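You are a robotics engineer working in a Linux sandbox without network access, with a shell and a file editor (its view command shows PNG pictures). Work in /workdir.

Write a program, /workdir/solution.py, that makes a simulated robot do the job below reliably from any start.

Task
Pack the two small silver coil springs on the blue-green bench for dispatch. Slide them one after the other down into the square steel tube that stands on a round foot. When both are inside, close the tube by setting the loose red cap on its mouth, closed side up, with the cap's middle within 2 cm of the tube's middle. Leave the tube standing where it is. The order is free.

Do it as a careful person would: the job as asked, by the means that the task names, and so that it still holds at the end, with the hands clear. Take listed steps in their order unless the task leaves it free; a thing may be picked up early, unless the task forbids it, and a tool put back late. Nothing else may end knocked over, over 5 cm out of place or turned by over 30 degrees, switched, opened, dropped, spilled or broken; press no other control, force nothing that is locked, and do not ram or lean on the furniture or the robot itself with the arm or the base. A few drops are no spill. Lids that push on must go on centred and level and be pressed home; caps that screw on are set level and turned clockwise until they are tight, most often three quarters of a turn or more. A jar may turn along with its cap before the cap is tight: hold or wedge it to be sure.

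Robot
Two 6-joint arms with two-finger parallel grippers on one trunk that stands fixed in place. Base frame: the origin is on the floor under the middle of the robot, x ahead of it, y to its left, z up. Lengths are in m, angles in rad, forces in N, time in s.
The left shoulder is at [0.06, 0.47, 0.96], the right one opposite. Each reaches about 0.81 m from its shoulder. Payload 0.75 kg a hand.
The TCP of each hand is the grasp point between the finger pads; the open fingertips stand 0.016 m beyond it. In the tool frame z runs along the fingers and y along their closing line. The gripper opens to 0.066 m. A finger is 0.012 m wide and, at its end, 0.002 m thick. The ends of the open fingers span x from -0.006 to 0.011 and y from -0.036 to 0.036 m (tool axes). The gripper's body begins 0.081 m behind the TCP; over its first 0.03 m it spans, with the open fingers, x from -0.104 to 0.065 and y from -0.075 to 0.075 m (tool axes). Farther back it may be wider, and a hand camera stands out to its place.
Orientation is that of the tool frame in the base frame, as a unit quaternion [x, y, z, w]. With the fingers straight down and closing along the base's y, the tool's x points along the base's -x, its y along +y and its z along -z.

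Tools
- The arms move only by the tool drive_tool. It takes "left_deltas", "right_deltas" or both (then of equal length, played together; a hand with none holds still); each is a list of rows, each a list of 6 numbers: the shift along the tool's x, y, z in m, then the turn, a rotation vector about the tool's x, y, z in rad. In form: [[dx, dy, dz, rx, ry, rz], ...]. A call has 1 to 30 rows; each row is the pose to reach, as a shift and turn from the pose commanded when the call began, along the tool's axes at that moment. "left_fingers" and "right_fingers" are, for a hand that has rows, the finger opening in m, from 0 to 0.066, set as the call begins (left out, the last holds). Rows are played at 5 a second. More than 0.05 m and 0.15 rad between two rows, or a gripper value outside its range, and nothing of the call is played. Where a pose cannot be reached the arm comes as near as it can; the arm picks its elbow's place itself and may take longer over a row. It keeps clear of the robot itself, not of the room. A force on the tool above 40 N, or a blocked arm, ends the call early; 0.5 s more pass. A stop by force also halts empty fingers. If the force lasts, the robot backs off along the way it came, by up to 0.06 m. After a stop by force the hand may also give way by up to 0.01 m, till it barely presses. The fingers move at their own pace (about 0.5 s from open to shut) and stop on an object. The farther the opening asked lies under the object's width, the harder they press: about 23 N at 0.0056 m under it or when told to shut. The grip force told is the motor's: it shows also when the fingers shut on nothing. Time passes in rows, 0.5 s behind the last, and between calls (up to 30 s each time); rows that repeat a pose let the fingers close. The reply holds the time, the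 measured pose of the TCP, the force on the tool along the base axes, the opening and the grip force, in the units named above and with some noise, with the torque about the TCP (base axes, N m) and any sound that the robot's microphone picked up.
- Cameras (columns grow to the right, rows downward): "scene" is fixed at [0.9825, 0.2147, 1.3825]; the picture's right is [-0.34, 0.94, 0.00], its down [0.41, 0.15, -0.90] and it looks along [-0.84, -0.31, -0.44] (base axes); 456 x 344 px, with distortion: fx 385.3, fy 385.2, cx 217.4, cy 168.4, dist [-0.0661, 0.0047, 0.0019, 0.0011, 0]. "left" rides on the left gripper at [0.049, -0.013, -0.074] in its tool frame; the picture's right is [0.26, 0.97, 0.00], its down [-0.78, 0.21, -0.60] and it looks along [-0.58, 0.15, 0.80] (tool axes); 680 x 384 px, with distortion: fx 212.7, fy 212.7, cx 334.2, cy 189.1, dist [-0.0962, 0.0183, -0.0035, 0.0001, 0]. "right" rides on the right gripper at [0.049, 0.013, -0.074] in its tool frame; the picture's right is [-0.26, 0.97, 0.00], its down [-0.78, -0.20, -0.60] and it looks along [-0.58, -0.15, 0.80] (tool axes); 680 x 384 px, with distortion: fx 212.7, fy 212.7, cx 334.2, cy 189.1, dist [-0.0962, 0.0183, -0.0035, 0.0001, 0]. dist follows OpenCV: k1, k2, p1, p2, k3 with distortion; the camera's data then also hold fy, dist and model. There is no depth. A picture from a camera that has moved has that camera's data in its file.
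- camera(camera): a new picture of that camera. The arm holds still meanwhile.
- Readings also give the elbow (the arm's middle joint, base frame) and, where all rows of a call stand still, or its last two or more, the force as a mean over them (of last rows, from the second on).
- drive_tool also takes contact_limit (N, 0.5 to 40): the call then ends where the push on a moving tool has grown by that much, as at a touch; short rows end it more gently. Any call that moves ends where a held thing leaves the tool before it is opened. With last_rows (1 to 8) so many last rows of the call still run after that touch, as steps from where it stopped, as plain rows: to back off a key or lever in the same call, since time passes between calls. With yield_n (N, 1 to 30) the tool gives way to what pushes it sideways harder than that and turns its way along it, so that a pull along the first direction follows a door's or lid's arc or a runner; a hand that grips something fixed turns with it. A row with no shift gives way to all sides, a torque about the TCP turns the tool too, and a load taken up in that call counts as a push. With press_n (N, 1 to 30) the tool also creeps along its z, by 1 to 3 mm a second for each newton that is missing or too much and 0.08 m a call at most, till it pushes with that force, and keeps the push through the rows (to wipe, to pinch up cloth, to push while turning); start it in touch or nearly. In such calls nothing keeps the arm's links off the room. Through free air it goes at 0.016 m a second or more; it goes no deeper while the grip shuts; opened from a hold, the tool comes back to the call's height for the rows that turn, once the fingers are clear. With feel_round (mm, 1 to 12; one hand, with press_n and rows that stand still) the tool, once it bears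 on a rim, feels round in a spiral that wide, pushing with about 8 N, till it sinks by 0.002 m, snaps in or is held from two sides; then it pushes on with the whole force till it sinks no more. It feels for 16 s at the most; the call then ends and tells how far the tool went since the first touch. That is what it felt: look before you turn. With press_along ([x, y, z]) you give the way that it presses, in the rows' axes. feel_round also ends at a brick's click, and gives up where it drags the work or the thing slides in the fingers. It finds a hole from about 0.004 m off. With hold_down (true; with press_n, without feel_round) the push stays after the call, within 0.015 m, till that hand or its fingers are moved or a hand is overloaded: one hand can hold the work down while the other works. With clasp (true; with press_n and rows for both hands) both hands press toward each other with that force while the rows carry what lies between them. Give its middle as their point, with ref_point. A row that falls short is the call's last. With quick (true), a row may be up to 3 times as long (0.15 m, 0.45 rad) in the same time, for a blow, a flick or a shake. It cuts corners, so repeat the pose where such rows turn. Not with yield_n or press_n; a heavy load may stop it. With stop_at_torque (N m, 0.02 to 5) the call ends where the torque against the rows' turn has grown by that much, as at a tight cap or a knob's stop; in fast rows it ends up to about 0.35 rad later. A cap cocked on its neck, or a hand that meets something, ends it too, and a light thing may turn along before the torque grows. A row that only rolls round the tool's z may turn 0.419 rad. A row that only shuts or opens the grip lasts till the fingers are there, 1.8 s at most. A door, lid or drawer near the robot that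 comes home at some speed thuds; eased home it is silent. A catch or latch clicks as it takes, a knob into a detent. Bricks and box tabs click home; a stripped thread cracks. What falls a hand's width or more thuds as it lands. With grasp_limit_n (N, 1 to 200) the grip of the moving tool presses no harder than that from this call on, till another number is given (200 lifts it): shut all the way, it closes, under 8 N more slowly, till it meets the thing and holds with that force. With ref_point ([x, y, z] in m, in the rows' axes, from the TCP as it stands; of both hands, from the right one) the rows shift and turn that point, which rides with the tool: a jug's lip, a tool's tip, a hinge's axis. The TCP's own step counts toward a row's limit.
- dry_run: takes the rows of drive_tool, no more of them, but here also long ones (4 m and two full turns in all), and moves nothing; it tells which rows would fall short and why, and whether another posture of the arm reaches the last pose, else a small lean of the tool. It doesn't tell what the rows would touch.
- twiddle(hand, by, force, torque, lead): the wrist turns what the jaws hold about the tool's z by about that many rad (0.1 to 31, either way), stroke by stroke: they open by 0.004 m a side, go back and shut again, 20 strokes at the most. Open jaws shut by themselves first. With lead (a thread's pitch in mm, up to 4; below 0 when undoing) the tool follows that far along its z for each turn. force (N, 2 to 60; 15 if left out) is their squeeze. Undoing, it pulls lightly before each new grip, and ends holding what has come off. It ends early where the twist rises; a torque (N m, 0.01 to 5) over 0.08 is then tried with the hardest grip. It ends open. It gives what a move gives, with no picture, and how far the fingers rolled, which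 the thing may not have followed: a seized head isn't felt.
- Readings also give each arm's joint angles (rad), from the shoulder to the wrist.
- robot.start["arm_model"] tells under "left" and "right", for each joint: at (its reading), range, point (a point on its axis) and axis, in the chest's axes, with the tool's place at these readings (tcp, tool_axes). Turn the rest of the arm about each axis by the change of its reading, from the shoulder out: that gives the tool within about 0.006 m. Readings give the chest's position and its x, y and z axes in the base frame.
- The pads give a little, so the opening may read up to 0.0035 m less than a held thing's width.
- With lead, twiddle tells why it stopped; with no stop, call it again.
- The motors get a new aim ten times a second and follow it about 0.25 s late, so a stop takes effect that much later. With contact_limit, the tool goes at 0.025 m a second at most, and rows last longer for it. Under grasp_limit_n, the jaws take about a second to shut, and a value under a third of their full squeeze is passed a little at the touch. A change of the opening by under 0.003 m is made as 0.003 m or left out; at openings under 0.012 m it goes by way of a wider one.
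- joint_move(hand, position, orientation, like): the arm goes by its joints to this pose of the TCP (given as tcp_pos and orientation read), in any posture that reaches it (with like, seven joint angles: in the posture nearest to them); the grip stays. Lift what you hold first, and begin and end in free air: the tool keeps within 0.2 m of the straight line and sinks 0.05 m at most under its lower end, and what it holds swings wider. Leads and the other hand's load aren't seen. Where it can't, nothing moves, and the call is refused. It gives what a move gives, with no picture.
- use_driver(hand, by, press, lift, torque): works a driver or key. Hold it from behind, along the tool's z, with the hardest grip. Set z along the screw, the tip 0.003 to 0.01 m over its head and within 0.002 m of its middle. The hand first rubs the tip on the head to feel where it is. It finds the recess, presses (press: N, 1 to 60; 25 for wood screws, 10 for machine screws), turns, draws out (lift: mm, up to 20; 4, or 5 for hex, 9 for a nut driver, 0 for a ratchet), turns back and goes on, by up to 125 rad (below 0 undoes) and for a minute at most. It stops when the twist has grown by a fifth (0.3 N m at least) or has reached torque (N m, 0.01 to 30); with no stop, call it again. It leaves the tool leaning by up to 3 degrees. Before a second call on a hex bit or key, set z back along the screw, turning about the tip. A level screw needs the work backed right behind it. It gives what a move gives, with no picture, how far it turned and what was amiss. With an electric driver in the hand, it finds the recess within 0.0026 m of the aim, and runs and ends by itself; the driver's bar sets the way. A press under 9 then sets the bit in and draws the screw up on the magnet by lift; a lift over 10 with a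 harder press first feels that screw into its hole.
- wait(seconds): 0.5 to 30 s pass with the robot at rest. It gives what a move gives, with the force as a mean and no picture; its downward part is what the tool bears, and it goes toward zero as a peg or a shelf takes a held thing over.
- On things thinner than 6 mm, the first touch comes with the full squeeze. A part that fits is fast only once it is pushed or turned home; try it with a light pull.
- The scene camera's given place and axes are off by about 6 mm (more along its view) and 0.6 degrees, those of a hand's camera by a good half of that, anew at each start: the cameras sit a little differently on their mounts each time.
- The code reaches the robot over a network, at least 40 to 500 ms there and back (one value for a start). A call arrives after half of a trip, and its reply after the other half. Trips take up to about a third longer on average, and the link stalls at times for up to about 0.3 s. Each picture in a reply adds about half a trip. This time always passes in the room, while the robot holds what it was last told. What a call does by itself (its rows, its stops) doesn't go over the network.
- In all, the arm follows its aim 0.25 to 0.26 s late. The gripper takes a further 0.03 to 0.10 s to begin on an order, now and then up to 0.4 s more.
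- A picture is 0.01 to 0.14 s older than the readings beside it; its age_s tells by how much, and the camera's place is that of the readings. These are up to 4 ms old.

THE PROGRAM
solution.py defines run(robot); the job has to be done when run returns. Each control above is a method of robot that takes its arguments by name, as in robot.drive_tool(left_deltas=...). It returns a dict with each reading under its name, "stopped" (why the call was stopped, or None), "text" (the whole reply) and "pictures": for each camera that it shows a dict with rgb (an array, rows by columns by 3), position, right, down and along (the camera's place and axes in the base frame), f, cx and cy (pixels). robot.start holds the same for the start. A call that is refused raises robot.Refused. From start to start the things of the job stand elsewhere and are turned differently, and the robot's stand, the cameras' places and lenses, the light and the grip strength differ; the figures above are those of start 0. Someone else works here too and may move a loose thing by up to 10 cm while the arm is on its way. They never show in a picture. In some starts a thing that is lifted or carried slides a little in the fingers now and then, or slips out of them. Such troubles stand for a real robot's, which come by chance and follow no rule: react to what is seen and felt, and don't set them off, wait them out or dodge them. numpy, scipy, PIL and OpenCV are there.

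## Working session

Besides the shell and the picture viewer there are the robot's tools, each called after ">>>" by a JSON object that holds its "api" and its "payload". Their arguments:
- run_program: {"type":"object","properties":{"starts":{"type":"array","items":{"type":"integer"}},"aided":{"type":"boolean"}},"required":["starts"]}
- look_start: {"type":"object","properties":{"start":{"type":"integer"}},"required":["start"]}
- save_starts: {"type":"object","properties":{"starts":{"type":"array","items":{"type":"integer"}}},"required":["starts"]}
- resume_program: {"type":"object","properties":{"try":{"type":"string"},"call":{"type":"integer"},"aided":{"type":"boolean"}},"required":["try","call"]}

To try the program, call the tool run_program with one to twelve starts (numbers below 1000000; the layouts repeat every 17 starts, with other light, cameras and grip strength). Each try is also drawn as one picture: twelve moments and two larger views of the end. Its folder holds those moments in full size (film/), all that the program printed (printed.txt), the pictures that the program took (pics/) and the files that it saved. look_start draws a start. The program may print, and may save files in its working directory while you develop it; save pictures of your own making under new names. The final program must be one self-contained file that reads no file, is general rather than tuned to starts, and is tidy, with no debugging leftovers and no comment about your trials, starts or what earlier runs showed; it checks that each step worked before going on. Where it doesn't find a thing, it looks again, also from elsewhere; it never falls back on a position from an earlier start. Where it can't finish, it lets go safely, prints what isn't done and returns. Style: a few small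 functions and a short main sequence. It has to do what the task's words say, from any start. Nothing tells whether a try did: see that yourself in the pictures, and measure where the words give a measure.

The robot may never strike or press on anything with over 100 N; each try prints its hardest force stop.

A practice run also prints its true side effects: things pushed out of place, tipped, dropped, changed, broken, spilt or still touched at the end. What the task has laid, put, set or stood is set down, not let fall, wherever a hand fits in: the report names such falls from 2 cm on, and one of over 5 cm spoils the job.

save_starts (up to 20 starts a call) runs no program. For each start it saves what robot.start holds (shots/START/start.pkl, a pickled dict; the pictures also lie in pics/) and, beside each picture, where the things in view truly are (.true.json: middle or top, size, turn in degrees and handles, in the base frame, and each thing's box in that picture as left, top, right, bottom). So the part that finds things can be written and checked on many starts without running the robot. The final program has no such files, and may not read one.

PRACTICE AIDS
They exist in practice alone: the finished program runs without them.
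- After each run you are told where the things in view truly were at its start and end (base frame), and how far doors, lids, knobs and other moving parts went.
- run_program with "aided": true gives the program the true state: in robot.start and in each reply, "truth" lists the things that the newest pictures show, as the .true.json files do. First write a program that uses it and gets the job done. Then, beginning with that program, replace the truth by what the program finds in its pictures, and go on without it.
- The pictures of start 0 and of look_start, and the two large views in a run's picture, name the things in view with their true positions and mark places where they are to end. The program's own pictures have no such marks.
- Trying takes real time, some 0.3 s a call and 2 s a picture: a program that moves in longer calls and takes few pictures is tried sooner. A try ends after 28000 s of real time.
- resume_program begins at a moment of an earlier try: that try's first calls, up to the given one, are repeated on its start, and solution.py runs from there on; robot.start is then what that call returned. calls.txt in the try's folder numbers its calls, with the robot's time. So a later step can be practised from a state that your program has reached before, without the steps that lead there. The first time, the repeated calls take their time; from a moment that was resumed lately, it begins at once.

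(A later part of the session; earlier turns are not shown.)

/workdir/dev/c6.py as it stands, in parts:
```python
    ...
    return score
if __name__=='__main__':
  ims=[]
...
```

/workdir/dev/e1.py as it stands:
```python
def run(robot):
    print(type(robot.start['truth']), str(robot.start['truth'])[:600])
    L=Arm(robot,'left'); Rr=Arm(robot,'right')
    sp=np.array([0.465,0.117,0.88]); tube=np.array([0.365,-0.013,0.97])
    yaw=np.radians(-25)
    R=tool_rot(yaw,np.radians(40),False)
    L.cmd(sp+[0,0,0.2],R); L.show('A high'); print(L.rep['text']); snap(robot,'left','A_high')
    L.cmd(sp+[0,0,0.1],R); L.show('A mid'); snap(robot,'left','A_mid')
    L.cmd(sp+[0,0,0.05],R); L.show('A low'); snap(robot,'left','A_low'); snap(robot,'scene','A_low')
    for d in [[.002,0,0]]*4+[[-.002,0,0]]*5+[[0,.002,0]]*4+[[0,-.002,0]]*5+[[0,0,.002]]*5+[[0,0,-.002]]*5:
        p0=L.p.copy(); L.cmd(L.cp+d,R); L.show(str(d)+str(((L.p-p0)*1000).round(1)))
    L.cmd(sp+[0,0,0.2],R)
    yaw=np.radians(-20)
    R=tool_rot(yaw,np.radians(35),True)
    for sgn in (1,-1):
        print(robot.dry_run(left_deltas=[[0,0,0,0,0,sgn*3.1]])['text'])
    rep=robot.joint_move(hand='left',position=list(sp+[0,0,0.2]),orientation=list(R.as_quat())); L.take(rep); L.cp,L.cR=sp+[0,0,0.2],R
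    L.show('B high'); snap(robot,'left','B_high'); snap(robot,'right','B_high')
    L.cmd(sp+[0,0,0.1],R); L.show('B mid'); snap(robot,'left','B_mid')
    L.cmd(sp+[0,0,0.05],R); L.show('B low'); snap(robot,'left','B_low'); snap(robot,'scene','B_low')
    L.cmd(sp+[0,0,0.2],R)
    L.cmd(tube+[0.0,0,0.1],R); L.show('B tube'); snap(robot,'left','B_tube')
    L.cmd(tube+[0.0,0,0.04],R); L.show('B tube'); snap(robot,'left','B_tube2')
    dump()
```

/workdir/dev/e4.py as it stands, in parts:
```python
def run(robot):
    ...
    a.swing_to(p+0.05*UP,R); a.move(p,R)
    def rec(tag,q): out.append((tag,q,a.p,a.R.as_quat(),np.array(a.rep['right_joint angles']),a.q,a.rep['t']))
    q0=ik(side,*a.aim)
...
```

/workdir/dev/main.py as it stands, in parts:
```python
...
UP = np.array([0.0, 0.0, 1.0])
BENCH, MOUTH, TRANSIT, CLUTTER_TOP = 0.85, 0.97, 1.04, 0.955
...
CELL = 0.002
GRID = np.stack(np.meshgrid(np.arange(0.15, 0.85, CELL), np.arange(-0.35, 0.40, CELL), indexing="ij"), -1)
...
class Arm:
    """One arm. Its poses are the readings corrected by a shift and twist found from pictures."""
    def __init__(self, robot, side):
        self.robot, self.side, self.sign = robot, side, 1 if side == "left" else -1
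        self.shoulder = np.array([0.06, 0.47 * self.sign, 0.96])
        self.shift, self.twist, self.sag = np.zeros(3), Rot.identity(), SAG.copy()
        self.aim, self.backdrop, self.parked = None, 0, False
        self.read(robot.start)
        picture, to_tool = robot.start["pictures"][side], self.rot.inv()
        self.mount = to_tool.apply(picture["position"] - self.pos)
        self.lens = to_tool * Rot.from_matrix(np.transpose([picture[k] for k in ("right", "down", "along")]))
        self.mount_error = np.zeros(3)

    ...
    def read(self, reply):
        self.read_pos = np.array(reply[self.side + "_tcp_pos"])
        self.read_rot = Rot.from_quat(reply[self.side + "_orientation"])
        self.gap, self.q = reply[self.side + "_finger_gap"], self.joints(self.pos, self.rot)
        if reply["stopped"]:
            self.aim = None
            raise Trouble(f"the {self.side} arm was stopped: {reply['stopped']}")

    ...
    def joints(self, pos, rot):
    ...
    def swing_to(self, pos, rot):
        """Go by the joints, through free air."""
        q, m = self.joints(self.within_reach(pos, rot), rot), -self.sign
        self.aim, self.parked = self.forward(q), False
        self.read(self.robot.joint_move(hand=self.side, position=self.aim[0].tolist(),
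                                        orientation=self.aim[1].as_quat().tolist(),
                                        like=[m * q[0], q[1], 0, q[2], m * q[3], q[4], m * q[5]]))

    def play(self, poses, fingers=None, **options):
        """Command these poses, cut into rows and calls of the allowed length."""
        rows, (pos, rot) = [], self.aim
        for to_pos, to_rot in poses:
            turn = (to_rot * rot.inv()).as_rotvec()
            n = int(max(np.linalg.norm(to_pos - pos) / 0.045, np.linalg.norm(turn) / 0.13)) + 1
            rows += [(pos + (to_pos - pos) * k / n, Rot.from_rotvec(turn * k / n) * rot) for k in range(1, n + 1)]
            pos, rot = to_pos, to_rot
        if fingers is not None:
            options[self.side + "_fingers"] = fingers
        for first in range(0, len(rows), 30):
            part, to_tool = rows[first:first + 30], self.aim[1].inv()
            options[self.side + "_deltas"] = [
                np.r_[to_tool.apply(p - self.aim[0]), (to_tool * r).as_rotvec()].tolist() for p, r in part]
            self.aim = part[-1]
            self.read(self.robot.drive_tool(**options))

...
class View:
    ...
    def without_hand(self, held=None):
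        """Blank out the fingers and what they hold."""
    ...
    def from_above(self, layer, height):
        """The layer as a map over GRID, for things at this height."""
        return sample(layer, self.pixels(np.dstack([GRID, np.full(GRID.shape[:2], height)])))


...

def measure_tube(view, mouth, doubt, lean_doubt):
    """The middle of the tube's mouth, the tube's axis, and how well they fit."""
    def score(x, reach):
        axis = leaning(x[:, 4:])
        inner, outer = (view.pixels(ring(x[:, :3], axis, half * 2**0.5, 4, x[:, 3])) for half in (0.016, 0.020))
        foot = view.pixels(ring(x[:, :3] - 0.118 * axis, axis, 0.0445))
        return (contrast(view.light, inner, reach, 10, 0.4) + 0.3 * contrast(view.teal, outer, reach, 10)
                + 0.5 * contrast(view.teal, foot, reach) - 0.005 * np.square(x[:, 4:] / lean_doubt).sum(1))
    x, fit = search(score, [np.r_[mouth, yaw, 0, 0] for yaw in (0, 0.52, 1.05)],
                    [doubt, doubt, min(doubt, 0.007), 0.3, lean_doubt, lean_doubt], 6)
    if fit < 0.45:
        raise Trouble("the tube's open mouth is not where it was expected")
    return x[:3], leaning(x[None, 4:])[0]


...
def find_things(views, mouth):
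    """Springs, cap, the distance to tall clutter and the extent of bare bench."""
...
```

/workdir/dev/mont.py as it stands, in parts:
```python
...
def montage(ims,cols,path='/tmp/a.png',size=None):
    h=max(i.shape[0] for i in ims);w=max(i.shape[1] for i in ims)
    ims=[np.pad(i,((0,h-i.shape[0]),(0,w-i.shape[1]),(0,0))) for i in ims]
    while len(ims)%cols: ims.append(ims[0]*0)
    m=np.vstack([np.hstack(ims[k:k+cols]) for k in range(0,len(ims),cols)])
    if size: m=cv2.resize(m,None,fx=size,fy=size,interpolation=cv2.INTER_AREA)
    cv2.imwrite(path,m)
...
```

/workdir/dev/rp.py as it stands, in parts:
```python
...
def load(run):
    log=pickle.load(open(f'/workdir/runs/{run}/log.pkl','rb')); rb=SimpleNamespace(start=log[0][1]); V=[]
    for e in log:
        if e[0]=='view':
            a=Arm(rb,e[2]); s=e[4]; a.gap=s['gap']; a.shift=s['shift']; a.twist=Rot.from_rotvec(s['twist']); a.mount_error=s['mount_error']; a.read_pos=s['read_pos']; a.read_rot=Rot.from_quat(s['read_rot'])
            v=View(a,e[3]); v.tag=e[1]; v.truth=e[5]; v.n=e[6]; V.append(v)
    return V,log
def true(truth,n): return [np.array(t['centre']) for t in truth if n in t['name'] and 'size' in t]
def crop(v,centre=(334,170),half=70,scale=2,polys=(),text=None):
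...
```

View /tmp/a.png

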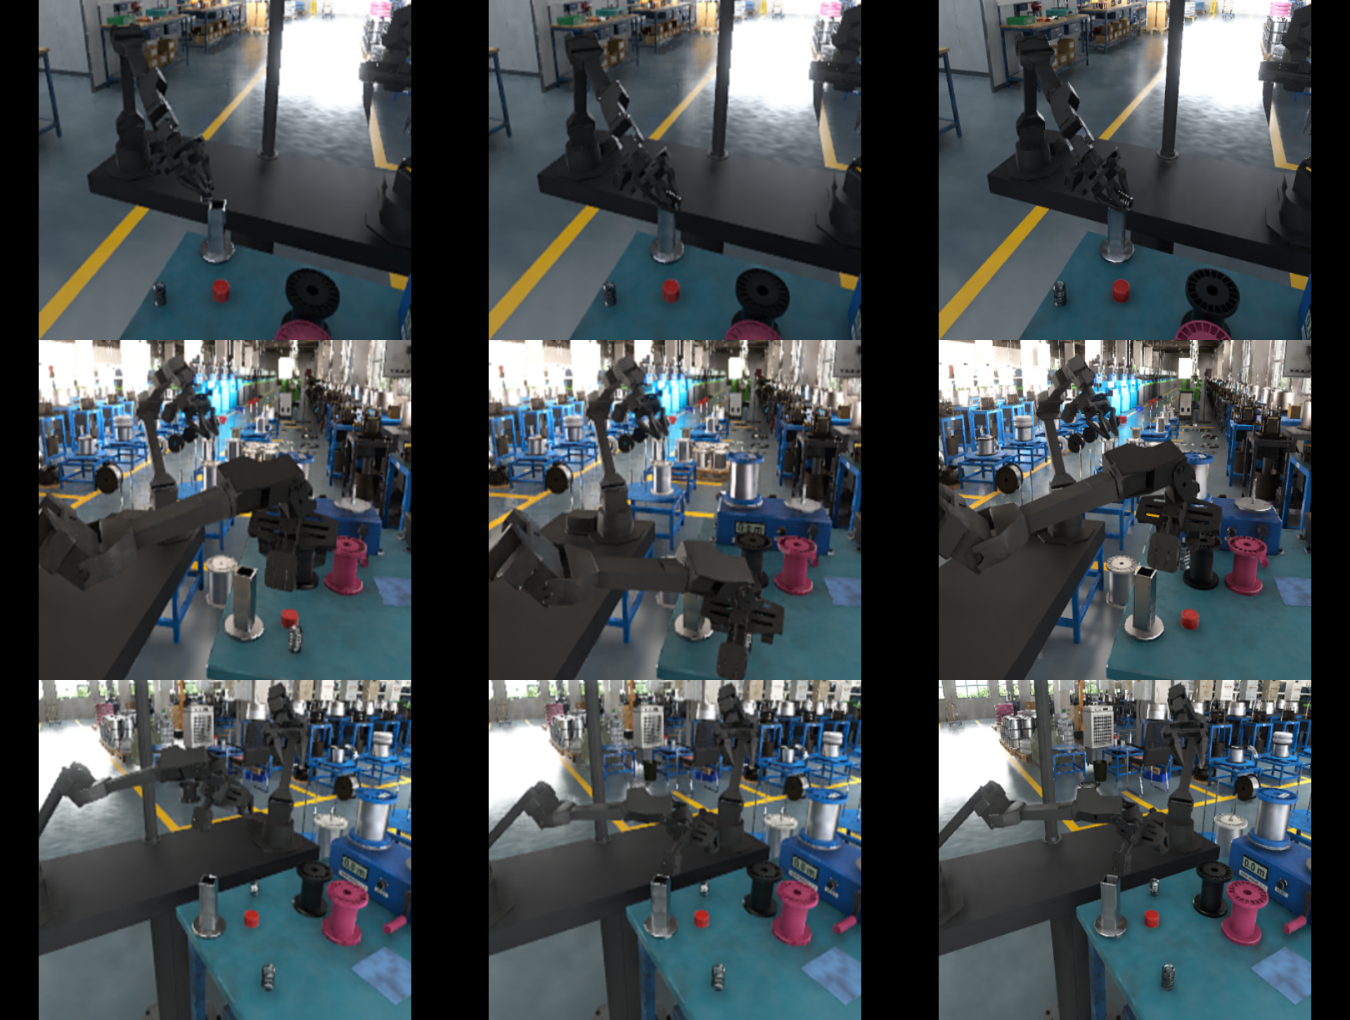

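```bash
cd /workdir; cat >> dev/rp.py <<'E'
def survey_views(run):
    V,log=load(run); S=[]
    for v in V:
        if v.tag=='pick': break
        if v.tag=='survey': S.append(v.without_hand())
    last={v.arm.side:v.arm for v in S}
    for v in S: v.arm=last[v.arm.side]
    d=[eval(e[1][7:].replace('[ ','[').replace('  ',' ').replace('  ',' ').replace('[ ','[').replace(' ',',').replace(',]',']')) for e in log if e[0]=='note' and e[1].startswith('offset')][0]
    T=log[0][1]['truth']; d=np.array(d)/1000
    return S,true(T,'pot')[0]+0.06*UP+d,[p+d for p in true(T,'spring')],true(T,'lid')[0]+d
def cell(p): return tuple(int(x) for x in ((p[:2]-GRID[0,0])/CELL)[::-1])
E
python3 - <<'E'
import sys; sys.path[:0]=['dev']
from rp import *
ims=[]
for r in range(8):
    S,m,sp,cap=survey_views(f'008_start{r}'); s=find_things(S,m)
    t=np.array([v.from_above(v.teal,BENCH) for v in S]); seen=~np.isnan(t).all(0); t=np.nan_to_num(t).max(0)
    im=np.dstack([np.clip(t*200,0,255),np.clip(t*200,0,255),np.where(s.clutter<0,200,0)+50*~seen]).astype(np.uint8)
    for p in sp+[cap,m]: cv2.circle(im,cell(p),2,(0,255,255),-1)
    for i,x in enumerate(s.springs[:4]): cv2.circle(im,cell(x.top),8,(255,255,255) if i<2 else (0,0,255),1)
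    ims.append(lab(im[::-1,::-1],r))
montage(ims,4)
E
```

```text
(no output)
```

View /tmp/a.png

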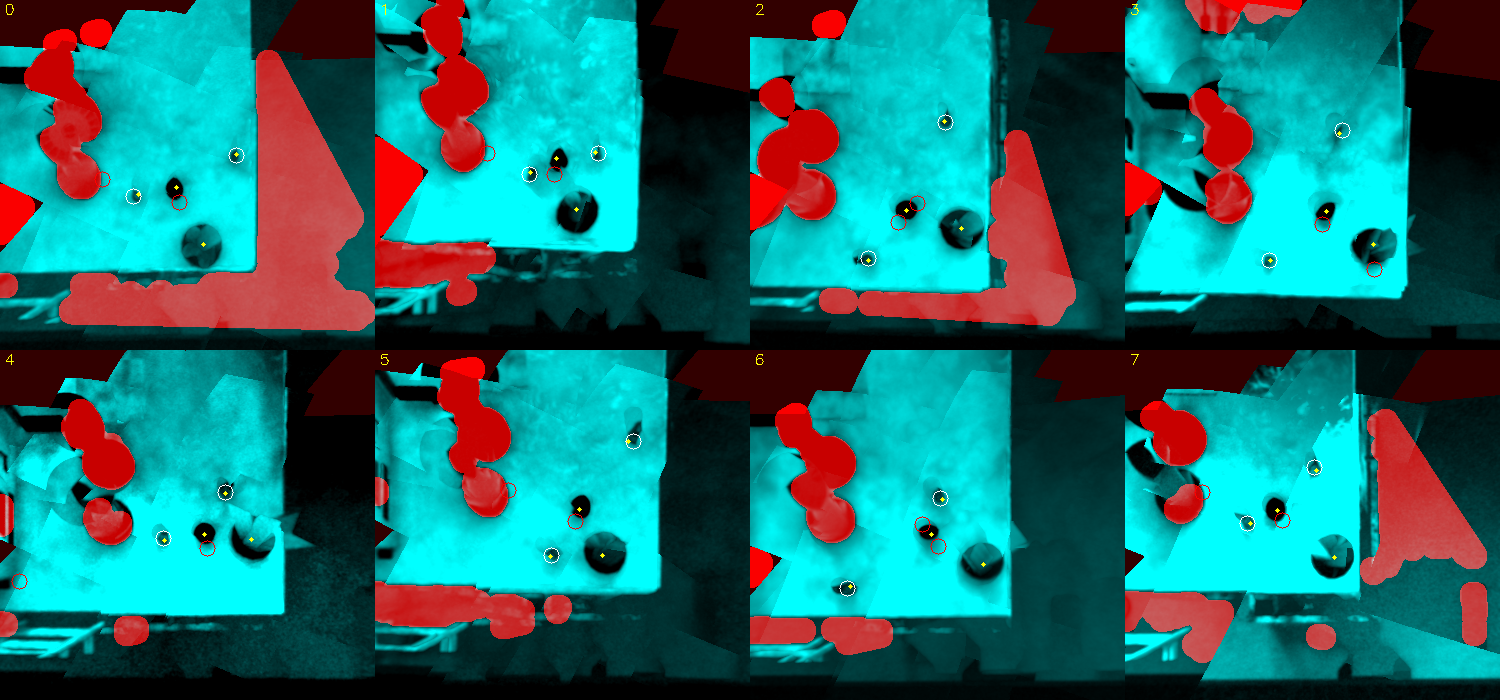

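```bash
cd /workdir; python3 - <<'E'
import sys; sys.path[:0]=['dev']
from rp import *
ims=[]
for r,ns in((0,(45,47,49)),(4,(75,77,79)),(5,(75,77,79)),(7,None)):
    V,_=load(f'008_start{r}')
    ims+=[crop(v,(334,135),90,1.25,text=f'{r} {v.n} {v.tag}') for v in V if (v.n in ns if ns else v.n>38 and v.tag!='pick')]
montage(ims,6)
for r in(1,3,4,5,7):
    print(r)
    for e in pickle.load(open(f'runs/008_start{r}/log.pkl','rb')):
        if e[0]=='note' and('TRUE' in e[1] and '-86' not in e[1] or 'held' in e[1] or 'sight' in e[1] or 'place' in e[1] and 'fit' in e[1]): print(e[1].replace('measure_tube','').replace('measure ',''))
E
```

```text
1
  fit 10 sight_tube  1.04 [432.1  -2.1 977.6] [31.2  2.3 -1.7]
  fit 12 sight_tube  0.93 [432.7  -3.  975.8] [31.8 -0.   0.1]
  fit 23 sight_tube  1.14 [431.5  15.8 966. ] [40.5  5.3  4.9]
  fit 25 sight_tube  1.02 [438.6  13.7 971.7] [41.2  0.4 -0. ]
  fit 45 measure_held 1.36 [ 453.2  115.5 1044.9] [ 0.1 -0.4]
  fit 47 sight_tube  1.05 [428.7  -3.7 968.6] [32.3  0.3 -0.3]
  fit 49 sight_tube  0.68 [429.8  -2.8 970.4] [32.7 -0.1 -0.1]
   TRUE place spring [-2.  1. 17.] tilt 1
   TRUE place spring [-1.  2. -1.] tilt 1
  fit 64 place  0.95 [429.6  -3.8 966.6] [33.3 -0.3 -0.6]
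Traceback (most recent call last):
  File "solution.py", line 600, in run
    try: _run(Proxy(robot))
         ~~~~^^^^^^^^^^^^^^
  File "solution.py", line 560, in run
    put_in_place(arms, scene, scene.springs)
    ~~~~~~~~~~~~^^^^^^^^^^^^^^^^^^^^^^^^^^^^
  File "solution.py", line 549, in put_in_place
    place(arm, scene, pick(arm, thing, at_thing), at_tube)
    ~~~~~^^^^^^^^^^^^^^^^^^^^^^^^^^^^^^^^^^^^^^^^^^^^^^^^^
  File "solution.py", line 516, in place
    held = measure_held(arm, scene, held, rot)
  File "solution.py", line 508, in measure_held
    arm.move(spot - level(eye - ray * (TRANSIT + eye[2] - BENCH) / ray[2]), rot)
    ~~~~~~~~^^^^^^^^^^^^^^^^^^^^^^^^^^^^^^^^^^^^^^^^^^^^^^^^^^^^^^^^^^^^^^^^^^^^
  File "solution.py", line 170, in move
    self.follow([self.joints(self.pos + way * k / n, Rot.from_rotvec(turn * k / n) * self.rot)
    ~~~~~~~~~~~^^^^^^^^^^^^^^^^^^^^^^^^^^^^^^^^^^^^^^^^^^^^^^^^^^^^^^^^^^^^^^^^^^^^^^^^^^^^^^^
  File "solution.py", line 161, in follow
    self.play([self.forward(a) for a in aims + [aims[-1], q + self.sag]])
    ~~~~~~~~~^^^^^^^^^^^^^^^^^^^^^^^^^^^^^^^^^^^^^^^^^^^^^^^^^^^^^^^^^^^^
  File "solution.py", line 153, in play
    self.read(self.robot.drive_tool(**options))
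    ~~~~~~~~~^^^^^^^^^^^^^^^^^^^^^^^^^^^^^^^^^^
  File "solution.py", line 92, in read
    raise Trouble(f"the {self.side} arm was stopped: {reply['stopped']}")
<run_path>.Trouble: the right arm was stopped: stopped in row 3 (right hand): the force on the tool passed its limit at 40 N (the readings are from after the stop); the commanded pose is now the measured one

3
  fit 10 sight_tube  1.08 [ 363.7 -101.6  960.2] [24.9 -1.   0.6]
  fit 12 sight_tube  0.91 [361.4 -97.1 958. ] [24.  -0.6  0.2]
  fit 23 sight_tube  1.24 [ 357.6 -101.1  966.5] [26.9  4.1  4.6]
  fit 25 sight_tube  1.08 [ 361.7 -100.3  967.7] [27.1  0.1 -0.2]
  fit 44 measure_held 1.42 [ 453.4 -131.6 1045.7] [-2.8 -2.9]
  fit 46 sight_tube  1.19 [365.1 -87.4 982.8] [26.6 -2.5 -2. ]
  fit 48 sight_tube  0.59 [363.7 -91.5 975.5] [27.1 -0.1  0.1]
   TRUE place spring [ 1.  0. 26.] tilt 1
   TRUE place spring [2. 1. 5.] tilt 2
  fit 58 place  0.97 [364.5 -93.2 973. ] [24.  -1.2  1. ]
  fit 76 measure_held 1.20 [ 451.1 -128.  1055.4] [-1.  -0.2]
  fit 78 sight_tube  1.14 [363.1 -90.5 977. ] [24.6 -0.6 -0.2]
  fit 80 sight_tube  0.59 [362.7 -91.6 975.4] [24.7 -0.   0. ]
   TRUE place spring [ 1. -1. 23.] tilt 1
   TRUE place spring [ 1.  1. -1.] tilt 1
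   TRUE place spring [ -2.   0. -46.] tilt 0
   TRUE place spring [ -2.   0. -46.] tilt 0
  fit 90 place  0.97 [365.3 -92.2 972.2] [23.4 -0.3  2. ]
  fit 107 measure_held 0.72 [ 431.4  -36.1 1046.7] [-3.5  1.6]
  fit 109 sight_tube  0.93 [367.3 -98.8 981.3] [24.4 -2.6  3.4]
  fit 111 sight_tube  0.61 [365.9 -95.4 975.4] [23.9 -0.1  0. ]
   TRUE place spring [ -2.   0. -46.] tilt 0
   TRUE place lid [ 0.  1. 16.] tilt 5
   TRUE place spring [ -2.   0. -46.] tilt 0
   TRUE place lid [ 0.  0. 12.] tilt 4
   TRUE place spring [ -2.   0. -46.] tilt 0
   TRUE place lid [ 1. -1. 11.] tilt 0
   TRUE place spring [ -2.   0. -46.] tilt 0
   TRUE place lid [ 1. -1. 11.] tilt 0
  fit 126 place 0.82 [363.6 -96.1 994.1] [-0.2  0. ]
4
  fit 10 sight_tube  1.06 [ 470.2 -103.   960. ] [21.4 -0.3  0.2]
  fit 12 sight_tube  0.93 [ 470.5 -103.2  960.7] [21.7 -0.1  0.3]
  fit 23 sight_tube  1.18 [ 472.8 -107.8  971.3] [22.3 -2.3 -0.3]
  fit 25 sight_tube  1.14 [ 470.3 -108.5  969.1] [22.5  0.2 -0. ]
  fit 43 measure_held 1.44 [ 388.8  -84.6 1051.4] [-0.3 -0.9]
  fit 45 sight_tube  1.15 [ 472.8 -106.8  972.7] [20.6 -1.3  0.3]
  fit 47 sight_tube  0.58 [ 472.2 -105.2  968.9] [20.4 -0.   0. ]
   TRUE place spring [-1.  0. 21.] tilt 2
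   TRUE place spring [0. 1. 3.] tilt 0
  fit 59 place  1.02 [ 471.2 -104.6  968.3] [21.7  0.8  0.9]
  fit 75 measure_held 0.71 [ 387.3 -131.7 1056.7] [ 2.8 -9. ]
  fit 77 sight_tube  1.01 [ 469.8 -100.7  963.9] [22.2  0.2 -0.7]
  fit 79 sight_tube  0.39 [ 469.6 -103.6  968.1] [22.3 -0.   0. ]
Traceback (most recent call last):
  File "solution.py", line 600, in run
    try: _run(Proxy(robot))
         ~~~~^^^^^^^^^^^^^^
  File "solution.py", line 560, in run
    put_in_place(arms, scene, scene.springs)
    ~~~~~~~~~~~~^^^^^^^^^^^^^^^^^^^^^^^^^^^^
  File "solution.py", line 549, in put_in_place
    place(arm, scene, pick(arm, thing, at_thing), at_tube)
    ~~~~~^^^^^^^^^^^^^^^^^^^^^^^^^^^^^^^^^^^^^^^^^^^^^^^^^
  File "solution.py", line 519, in place
    mouth = sight_tube(arm, scene.mouth, Rot.from_rotvec(0.02 * unit(np.cross(scene.mouth - arm.shoulder, UP))) * rot, held)
  File "solution.py", line 393, in sight_tube
    sight = (arm.look().without_hand(held), mouth, 0.003, 0.005)[0] - arm.pos
            ~~~~~~~~~~~~^^^^^^^^^^^^^^^^^^^^^^^^^^^^^^^^^^^^^^^^^^^^^^^^^^^^
  File "solution.py", line 322, in 
    raise Trouble("the tube's open mouth is not where it was expected")
<run_path>.Trouble: the tube's open mouth is not where it was expected

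5
  fit 10 sight_tube  1.30 [432.8 -53.6 961.8] [26.7  1.   0.6]
  fit 12 sight_tube  1.04 [437.4 -54.2 963.4] [26.5 -0.1  0.4]
  fit 23 sight_tube  1.28 [437.6 -54.3 963.3] [25.2  1.7  1.4]
  fit 25 sight_tube  1.15 [438.8 -54.1 964. ] [25.5  0.2 -0.2]
  fit 43 measure_held 1.06 [ 501.5   -6.  1052.4] [0.5 3.1]
  fit 45 sight_tube  1.12 [439.7 -56.8 976.7] [23.7 -0.5  1.8]
  fit 47 sight_tube  0.64 [439.7 -55.8 971.1] [23.1 -0.  -0. ]
   TRUE place spring [ 0.  0. 25.] tilt 3
   TRUE place spring [1. 0. 5.] tilt 2
  fit 56 place  1.09 [439.4 -54.  971.5] [23.2 -0.6 -0. ]
  fit 75 measure_held 0.89 [ 508.2 -142.6 1055.7] [-1.   0.5]
  fit 77 sight_tube  1.18 [456.1 -67.4 967.2] [20.  -2.2  3.1]
  fit 79 sight_tube  0.40 [452.4 -60.2 967.4] [18.7 -0.  -0. ]
Traceback (most recent call last):
  File "solution.py", line 600, in run
    try: _run(Proxy(robot))
         ~~~~^^^^^^^^^^^^^^
  File "solution.py", line 560, in run
    put_in_place(arms, scene, scene.springs)
    ~~~~~~~~~~~~^^^^^^^^^^^^^^^^^^^^^^^^^^^^
  File "solution.py", line 549, in put_in_place
    place(arm, scene, pick(arm, thing, at_thing), at_tube)
    ~~~~~^^^^^^^^^^^^^^^^^^^^^^^^^^^^^^^^^^^^^^^^^^^^^^^^^
  File "solution.py", line 519, in place
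    mouth = sight_tube(arm, scene.mouth, Rot.from_rotvec(0.02 * unit(np.cross(scene.mouth - arm.shoulder, UP))) * rot, held)
  File "solution.py", line 393, in sight_tube
    sight = (arm.look().without_hand(held), mouth, 0.003, 0.005)[0] - arm.pos
            ~~~~~~~~~~~~^^^^^^^^^^^^^^^^^^^^^^^^^^^^^^^^^^^^^^^^^^^^^^^^^^^^
  File "solution.py", line 322, in 
    raise Trouble("the tube's open mouth is not where it was expected")
<run_path>.Trouble: the tube's open mouth is not where it was expected

7
  fit 10 sight_tube  1.21 [437.9 -19.2 968.3] [31.6 -1.6 -0.4]
  fit 12 sight_tube  1.05 [435.5 -19.  968.2] [31.7 -0.1  0.1]
  fit 23 sight_tube  1.29 [435.6 -23.4 972.8] [29.8 -1.9 -0.9]
  fit 25 sight_tube  1.18 [435.2 -22.4 971.6] [29.7  0.3 -0.2]
  fit 43 measure_held 1.42 [ 524.7   47.6 1046.1] [ 0.7 -1.1]
  fit 45 sight_tube  1.15 [434.  -18.8 969.1] [32.3 -0.9  0.2]
  fit 47 sight_tube  0.68 [433.9 -18.9 968.6] [32.6  0.1 -0. ]
   TRUE place spring [ 1.  0. 22.] tilt 2
   TRUE place spring [ 3. -2. 20.] tilt 2
   TRUE place spring [-3. -1.  8.] tilt 56
   TRUE place spring [-3. -1.  8.] tilt 56
  fit 58 place  0.81 [435.9 -18.6 973.9] [33.3  2.9 -0.9]
  fit 73 measure_held 1.40 [ 499.1   60.5 1051.5] [0.1 2.3]
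  fit 75 sight_tube  0.63 [429.7 -17.  972.7] [32.3 -0.  -0.1]
  fit 77 sight_tube  0.36 [438.5 -22.7 964.1] [50.3  0.   0. ]
Traceback (most recent call last):
  File "solution.py", line 600, in run
    try: _run(Proxy(robot))
         ~~~~^^^^^^^^^^^^^^
  File "solution.py", line 560, in run
    put_in_place(arms, scene, scene.springs)
    ~~~~~~~~~~~~^^^^^^^^^^^^^^^^^^^^^^^^^^^^
  File "solution.py", line 549, in put_in_place
    place(arm, scene, pick(arm, thing, at_thing), at_tube)
    ~~~~~^^^^^^^^^^^^^^^^^^^^^^^^^^^^^^^^^^^^^^^^^^^^^^^^^
  File "solution.py", line 519, in place
    mouth = sight_tube(arm, scene.mouth, Rot.from_rotvec(0.02 * unit(np.cross(scene.mouth - arm.shoulder, UP))) * rot, held)
  File "solution.py", line 393, in sight_tube
    sight = (arm.look().without_hand(held), mouth, 0.003, 0.005)[0] - arm.pos
            ~~~~~~~~~~~~^^^^^^^^^^^^^^^^^^^^^^^^^^^^^^^^^^^^^^^^^^^^^^^^^^^^
  File "solution.py", line 322, in 
    raise Trouble("the tube's open mouth is not where it was expected")
<run_path>.Trouble: the tube's open mouth is not where it was expected
```

View /tmp/a.png

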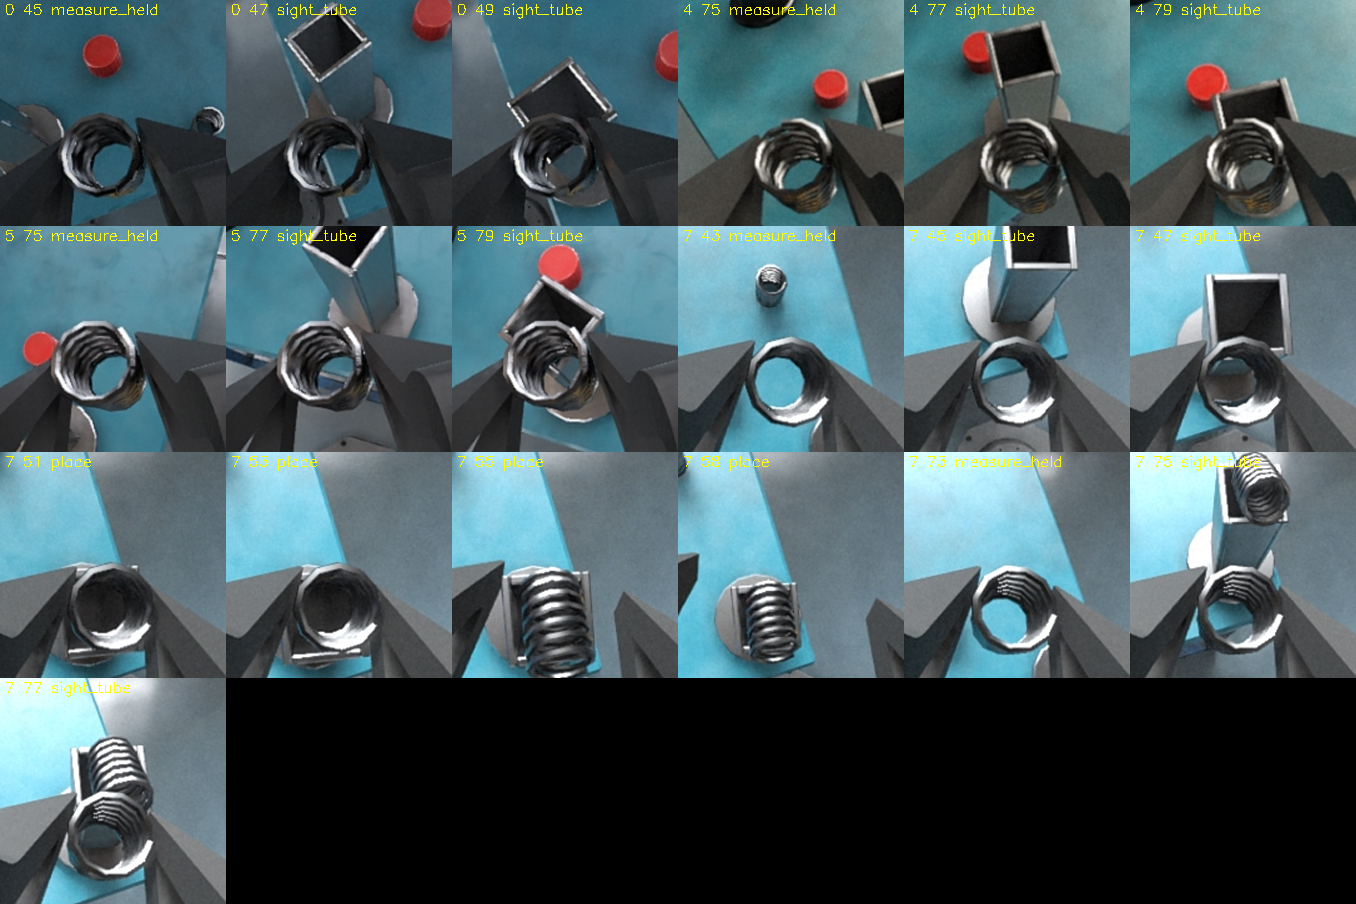

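```bash
cd /workdir; python3 - <<'E'
import sys; sys.path[:0]=['dev']
from rp import *
for r in(1,3,4,5,7):
    V,log=load(f'008_start{r}')
    P=[v for v in V if v.tag=='place']
    for a,b in zip(P[::4],P[1::4]):
        calls=[e for e in log if e[0]=='call']
        i=[k for k,e in enumerate(log) if e[0]=='view' and e[6]==a.n][0]
        prev=[]
        for e in log[i::-1][1:]:
            if e[0]=='view': break
            if e[0]=='call': prev.append(np.array(e[3][a.arm.side+'_tcp_pos']))
        nx=[e for e in log[i:] if e[0]=='call'][0]
        qa,qb=a.arm.joints(a.arm.pos,a.arm.rot),b.arm.joints(b.arm.pos,b.arm.rot)
        print(r,a.n,a.arm.side,'hover',a.arm.pos*1000,'path',[tuple(np.round((p-prev[0])*1000,1).tolist()) for p in prev[::-1][:-1]],'desc',(b.arm.pos-a.arm.pos)*1000,'dq',(qb-qa)*1000,'F',nx[3][a.arm.side+'_force'])
E
```

```text
1 57 left hover [ 426.2    0.1 1009.3] path [(-0.5, -0.3, 5.1), (1.5, 0.2, 6.1), (0.8, -1.9, 8.6), (0.7, 0.6, 2.2), (0.6, -2.3, 3.4), (0.9, -1.0, 1.6)] desc [  0.9   0.1 -18.5] dq [ 0.5 28.1  6.5  3.5 -3.9  0.6] F [-4.4, 8.0, -4.6]
3 51 right hover [ 362.3  -95.2 1019.3] path [(-1.4, 0.0, -1.1)] desc [  1.1   2.3 -21.3] dq [ 1.1 45.7 -0.2 -2.8 -1.8  3. ] F [2.1, 3.1, -0.9]
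3 83 right hover [ 361.1  -94.4 1014.1] path [(-0.5, -0.9, -1.0)] desc [  0.7   2.4 -22.8] dq [ 0.9 49.6 -2.4  2.7  0.9  0. ] F [-1.0, -2.9, -3.5]
3 119 left hover [ 365.8  -92.2 1006.4] path [(-2.1, 0.2, 2.4), (-0.4, -0.7, 1.5), (-0.8, -0.9, 1.5), (-1.5, 0.1, 2.7), (-1.8, -0.5, 0.0), (-0.1, -2.1, 1.3)] desc [-0.1 -0.9 -4.2] dq [ 0.1  9.8 -5.5 -3.3  3.5 -1.6] F [-11.6, 14.9, -5.2]
4 52 right hover [ 469.4 -106.5 1009.9] path [(0.3, -2.6, 5.3), (0.5, -0.5, -0.9), (0.5, 0.5, -0.3)] desc [  0.5   1.4 -18.8] dq [-0.2 34.4 -0.4  5.  -0.2 -4.3] F [0.0, 0.6, -1.3]
5 49 left hover [ 438.9  -51.3 1012.4] path [] desc [  0.6  -1.  -21.6] dq [ 1.1 36.9 -6.7 -3.7  8.4  2.1] F [-13.7, 16.6, -6.1]
7 51 left hover [ 431.7  -16.1 1004.5] path [(-1.2, 0.9, 5.2), (0.5, -0.3, -0.2)] desc [ 1.9 -2.2 -1.7] dq [ -0.5  14.  -18.    3.5   5.3   1.9] F [-4.9, 6.4, 2.7]
```

```bash
cd /workdir; cat > dev/fr.py <<'E'
import sys; sys.path[:0]=['dev']
from rp import *
def edges(run):
    log=pickle.load(open(f'runs/{run}/log.pkl','rb')); rb=SimpleNamespace(start=log[0][1]); A={s:Arm(rb,s) for s in('left','right')}; out={s:[] for s in A}
    for e in log:
        if e[0]!='call': continue
        kw,rep=e[2],e[3]; s=kw.get('hand') or ('left' if 'left_deltas' in kw else 'right'); a=A[s]
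        if rep['stopped']: break
        q0=a.q; a.read(rep)
        if e[1]=='joint_move': a.aim=(np.array(kw['position']),Rot.from_quat(kw['orientation'])); continue
        P=[(a.aim[0]+a.aim[1].apply(r[:3]),a.aim[1]*Rot.from_rotvec(r[3:])) for r in kw[s+'_deltas']]; a.aim=P[-1]
        if len(P)<3 or s+'_fingers' in kw: continue
        push,relax=a.joints(*P[-2]),a.joints(*P[-1]); way=np.sign(np.round(push-relax,4))
        out[s].append(np.r_[way,push-a.q,a.q-q0,len(P),a.q])
    return {s:np.array(o) for s,o in out.items()}
if __name__=='__main__':
  for run in sys.argv[1:]:
    for s,o in edges(run).items():
        if len(o)<20: continue
        print(run,s,len(o))
        for j in range(6):
            t=''
            for w in(1,-1):
                for nm,k in(('big',(o[:,18]>3)&(np.abs(o[:,12+j])>0.005)),('small',(o[:,18]==3))):
                    x=o[k&(o[:,j]==w),6+j]*1000; t+=f' {w:+d}{nm} '+(f'{x.mean():5.1f}±{x.std():3.1f}({len(x):2d})' if len(x) else ' '*13)
            print('  q',j,t)
E
python3 dev/fr.py 008_start1 008_start3 007_start0 008_start4
```

```text
008_start1 left 27
  q 0  +1big   2.6±2.0( 7) +1small               -1big  -3.2±0.7( 4) -1small              
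  q 1  +1big  -2.6±4.3(11) +1small  -5.1±0.0( 1) -1big -45.3±4.3( 5) -1small -45.8±2.1( 4)
  q 2  +1big  -0.6±5.6( 8) +1small               -1big -13.5±4.5( 9) -1small              
  q 3  +1big   3.6±3.3( 7) +1small   3.8±4.4( 6) -1big  -1.1±3.2(10) -1small   0.5±0.3( 3)
  q 4  +1big   0.6±3.6( 9) +1small   3.7±3.4( 6) -1big  -6.5±2.0( 8) -1small  -5.2±4.9( 3)
  q 5  +1big   3.2±4.2(10) +1small               -1big  -1.9±4.5( 7) -1small              
008_start3 left 25
  q 0  +1big   1.8±1.1( 7) +1small               -1big  -3.0±0.6( 4) -1small              
  q 1  +1big  -1.8±5.4(13) +1small  -2.4±0.9( 2) -1big -45.3±4.8( 5) -1small              
  q 2  +1big   1.8±5.7( 6) +1small               -1big -15.7±12.1(11) -1small              
  q 3  +1big   2.0±4.2( 8) +1small   0.8±3.4( 4) -1big  -5.1±5.0( 9) -1small  -4.4±0.0( 1)
  q 4  +1big   2.4±8.3( 8) +1small   3.9±6.5( 4) -1big  -7.3±4.4( 9) -1small  -5.8±3.9( 3)
  q 5  +1big   4.3±4.8( 9) +1small               -1big  -1.6±4.5( 8) -1small              
008_start3 right 38
  q 0  +1big   3.1±1.5( 7) +1small               -1big  -3.2±1.9( 8) -1small              
  q 1  +1big  -3.9±4.5(17) +1small               -1big -39.7±9.1(13) -1small              
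  q 2  +1big   1.7±3.7(12) +1small               -1big -17.4±3.8(17) -1small              
  q 3  +1big   1.8±3.3(13) +1small   4.7±3.7( 3) -1big  -4.4±3.4(16) -1small  -6.4±0.4( 2)
  q 4  +1big   4.2±3.3(12) +1small   0.9±0.0( 2) -1big  -5.0±2.7(17) -1small  -6.2±1.3( 4)
  q 5  +1big   3.9±4.1(15) +1small               -1big  -3.3±3.6(14) -1small              
007_start0 left 32
  q 0  +1big   3.8±1.9( 5) +1small   1.6±0.0( 1) -1big  -2.6±2.1( 7) -1small              
  q 1  +1big  -4.3±5.3(13) +1small  -7.0±0.0( 1) -1big -46.2±5.5( 9) -1small              
  q 2  +1big   6.6±3.9( 9) +1small  -6.4±0.0( 1) -1big -16.3±10.6(13) -1small              
  q 3  +1big   5.7±3.6(11) +1small   5.2±3.6( 3) -1big  -1.2±2.5(11) -1small   1.0±3.0( 4)
  q 4  +1big   2.9±7.1(10) +1small   0.0±4.1( 3) -1big  -9.3±2.8(11) -1small  -5.2±4.1( 5)
  q 5  +1big   4.6±4.3(11) +1small               -1big  -4.4±4.9(11) -1small  -4.2±0.0( 1)
008_start4 right 32
  q 0  +1big   3.7±2.2( 7) +1small               -1big  -3.5±1.9( 9) -1small              
  q 1  +1big  -4.7±7.6(18) +1small  -5.2±0.0( 1) -1big -43.9±5.6( 8) -1small -44.0±1.1( 3)
  q 2  +1big   1.2±11.1( 9) +1small               -1big -12.1±7.1(16) -1small              
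  q 3  +1big   4.3±4.9(11) +1small   6.7±3.3( 4) -1big  -2.1±6.2(14) -1small  -2.4±0.0( 1)
  q 4  +1big   2.0±5.7( 9) +1small   0.8±0.0( 1) -1big  -7.2±4.4(16) -1small  -7.4±4.0( 4)
  q 5  +1big   3.3±5.8(13) +1small               -1big  -5.5±4.6(12) -1small              
```

```bash
cd /workdir; python3 - <<'E'
import sys; sys.path[:0]=['dev']
from rp import *
V,log=load('008_start3')
d=np.array([np.r_[(v.arm.read_rot.inv()*v.read_rot).as_rotvec(),v.read_pos-v.arm.read_pos] for v in V if v.arm.side=='right'])*1000
print('cam-vs-reply',d.mean(0),d.std(0))
rb=SimpleNamespace(start=log[0][1]); a=Arm(rb,'right'); o=[]
for e in log:
    if e[0]=='call' and 'right_deltas' in e[2]:
        a.read(e[3]); j=np.array(e[3]['right_joint angles'])[[0,1,3,4,5,6]]; o.append(j-a.q)
o=np.array(o)*1000; print(o.mean(0),o.std(0),np.diff(o,axis=0).std(0)/2**.5)
# one series of nudges in full
from fr import edges
o=edges('008_start1')['left']
for r in o[-12:]: print(r[:6],r[6:12]*1000,r[12:18]*1000,r[18])
E
```

```text
cam-vs-reply [-0.4 -0.6  0.2 -0.3  0.3 -0.3] [1.  1.  0.7 0.2 0.2 0.2]
[ 0.3  0.9 -0.9 -0.8 -0.7 -0.1] [0.8 0.9 1.4 1.7 1.5 2. ] [0.7 0.7 1.2 1.7 1.4 1.9]
[-1.  1.  1.  1.  1. -1.] [ -3.9   2.9 -11.7   9.4   5.7  -4.6] [-283.8  -23.9   82.7  150.   -26.  -350.3] 7.0
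[ 1.  1. -1. -1.  1.  1.] [  0.9   0.5 -13.6   2.5  -3.2  -3.5] [  51.6  179.5 -233.5  -34.2   46.3   79.3] 6.0
[ 1.  1. -1. -1.  1.  1.] [  3.9  -3.3 -13.3   1.5  -2.7   0.5] [  28.7  121.1 -186.4  -22.8   62.4   51.4] 5.0
[ 0.  0.  0.  1. -1.  0.] [ -0.1 -21.3  -3.3   3.5 -12.1  -2.4] [-0.3  1.1 -2.9 12.1 -0.7 -0.8] 3.0
[ 0.  0.  0. -1.  1.  0.] [ -0.1 -20.3   1.4   0.3   0.6   0.1] [-0.3  0.1 -7.6 -9.2  0.3 -3.3] 3.0
[0. 1. 0. 1. 1. 0.] [ 1.2 -5.1 -8.  -0.3 -0.5  5.4] [-1.5  8.6  1.9 11.3 12.6 -8.6] 3.0
[ 0.  0.  0. -1. -1.  0.] [  0.  -20.5  -7.5   0.3  -2.   -1.1] [ -0.4  -1.4   1.4  -7.  -14.6  -2.1] 3.0
[0. 0. 0. 1. 1. 0.] [ -0.  -24.   -7.3   6.5   8.   -5.3] [-0.3  2.1  1.2  6.3  4.5  2. ] 3.0
[ 0. -1.  0. -1.  1.  0.] [ -0.9 -43.6 -11.9   0.9   7.2  -2.1] [ 0.5 -1.4  5.8 -2.8  1.  -1.2] 3.0
[0. 1. 0. 0. 0. 0.] [ -0.8  -4.2 -12.7   0.6   5.4  -3.8] [ 0.5 28.1  6.5  3.5 -3.9  0.6] 7.0
[ 0.  1. -1. -1.  1.  1.] [ -0.5  -5.1 -20.3  -0.5   2.6   5.1] [   0.2    0.  -129.1  -11.7  134.9   27.3] 6.0
[ 0.  1. -1. -1.  1.  1.] [  0.3  -4.9 -11.9  -4.5  -0.1   8.4] [  -0.7   48.5 -263.6   -5.7  208.3   39.1] 5.0
```

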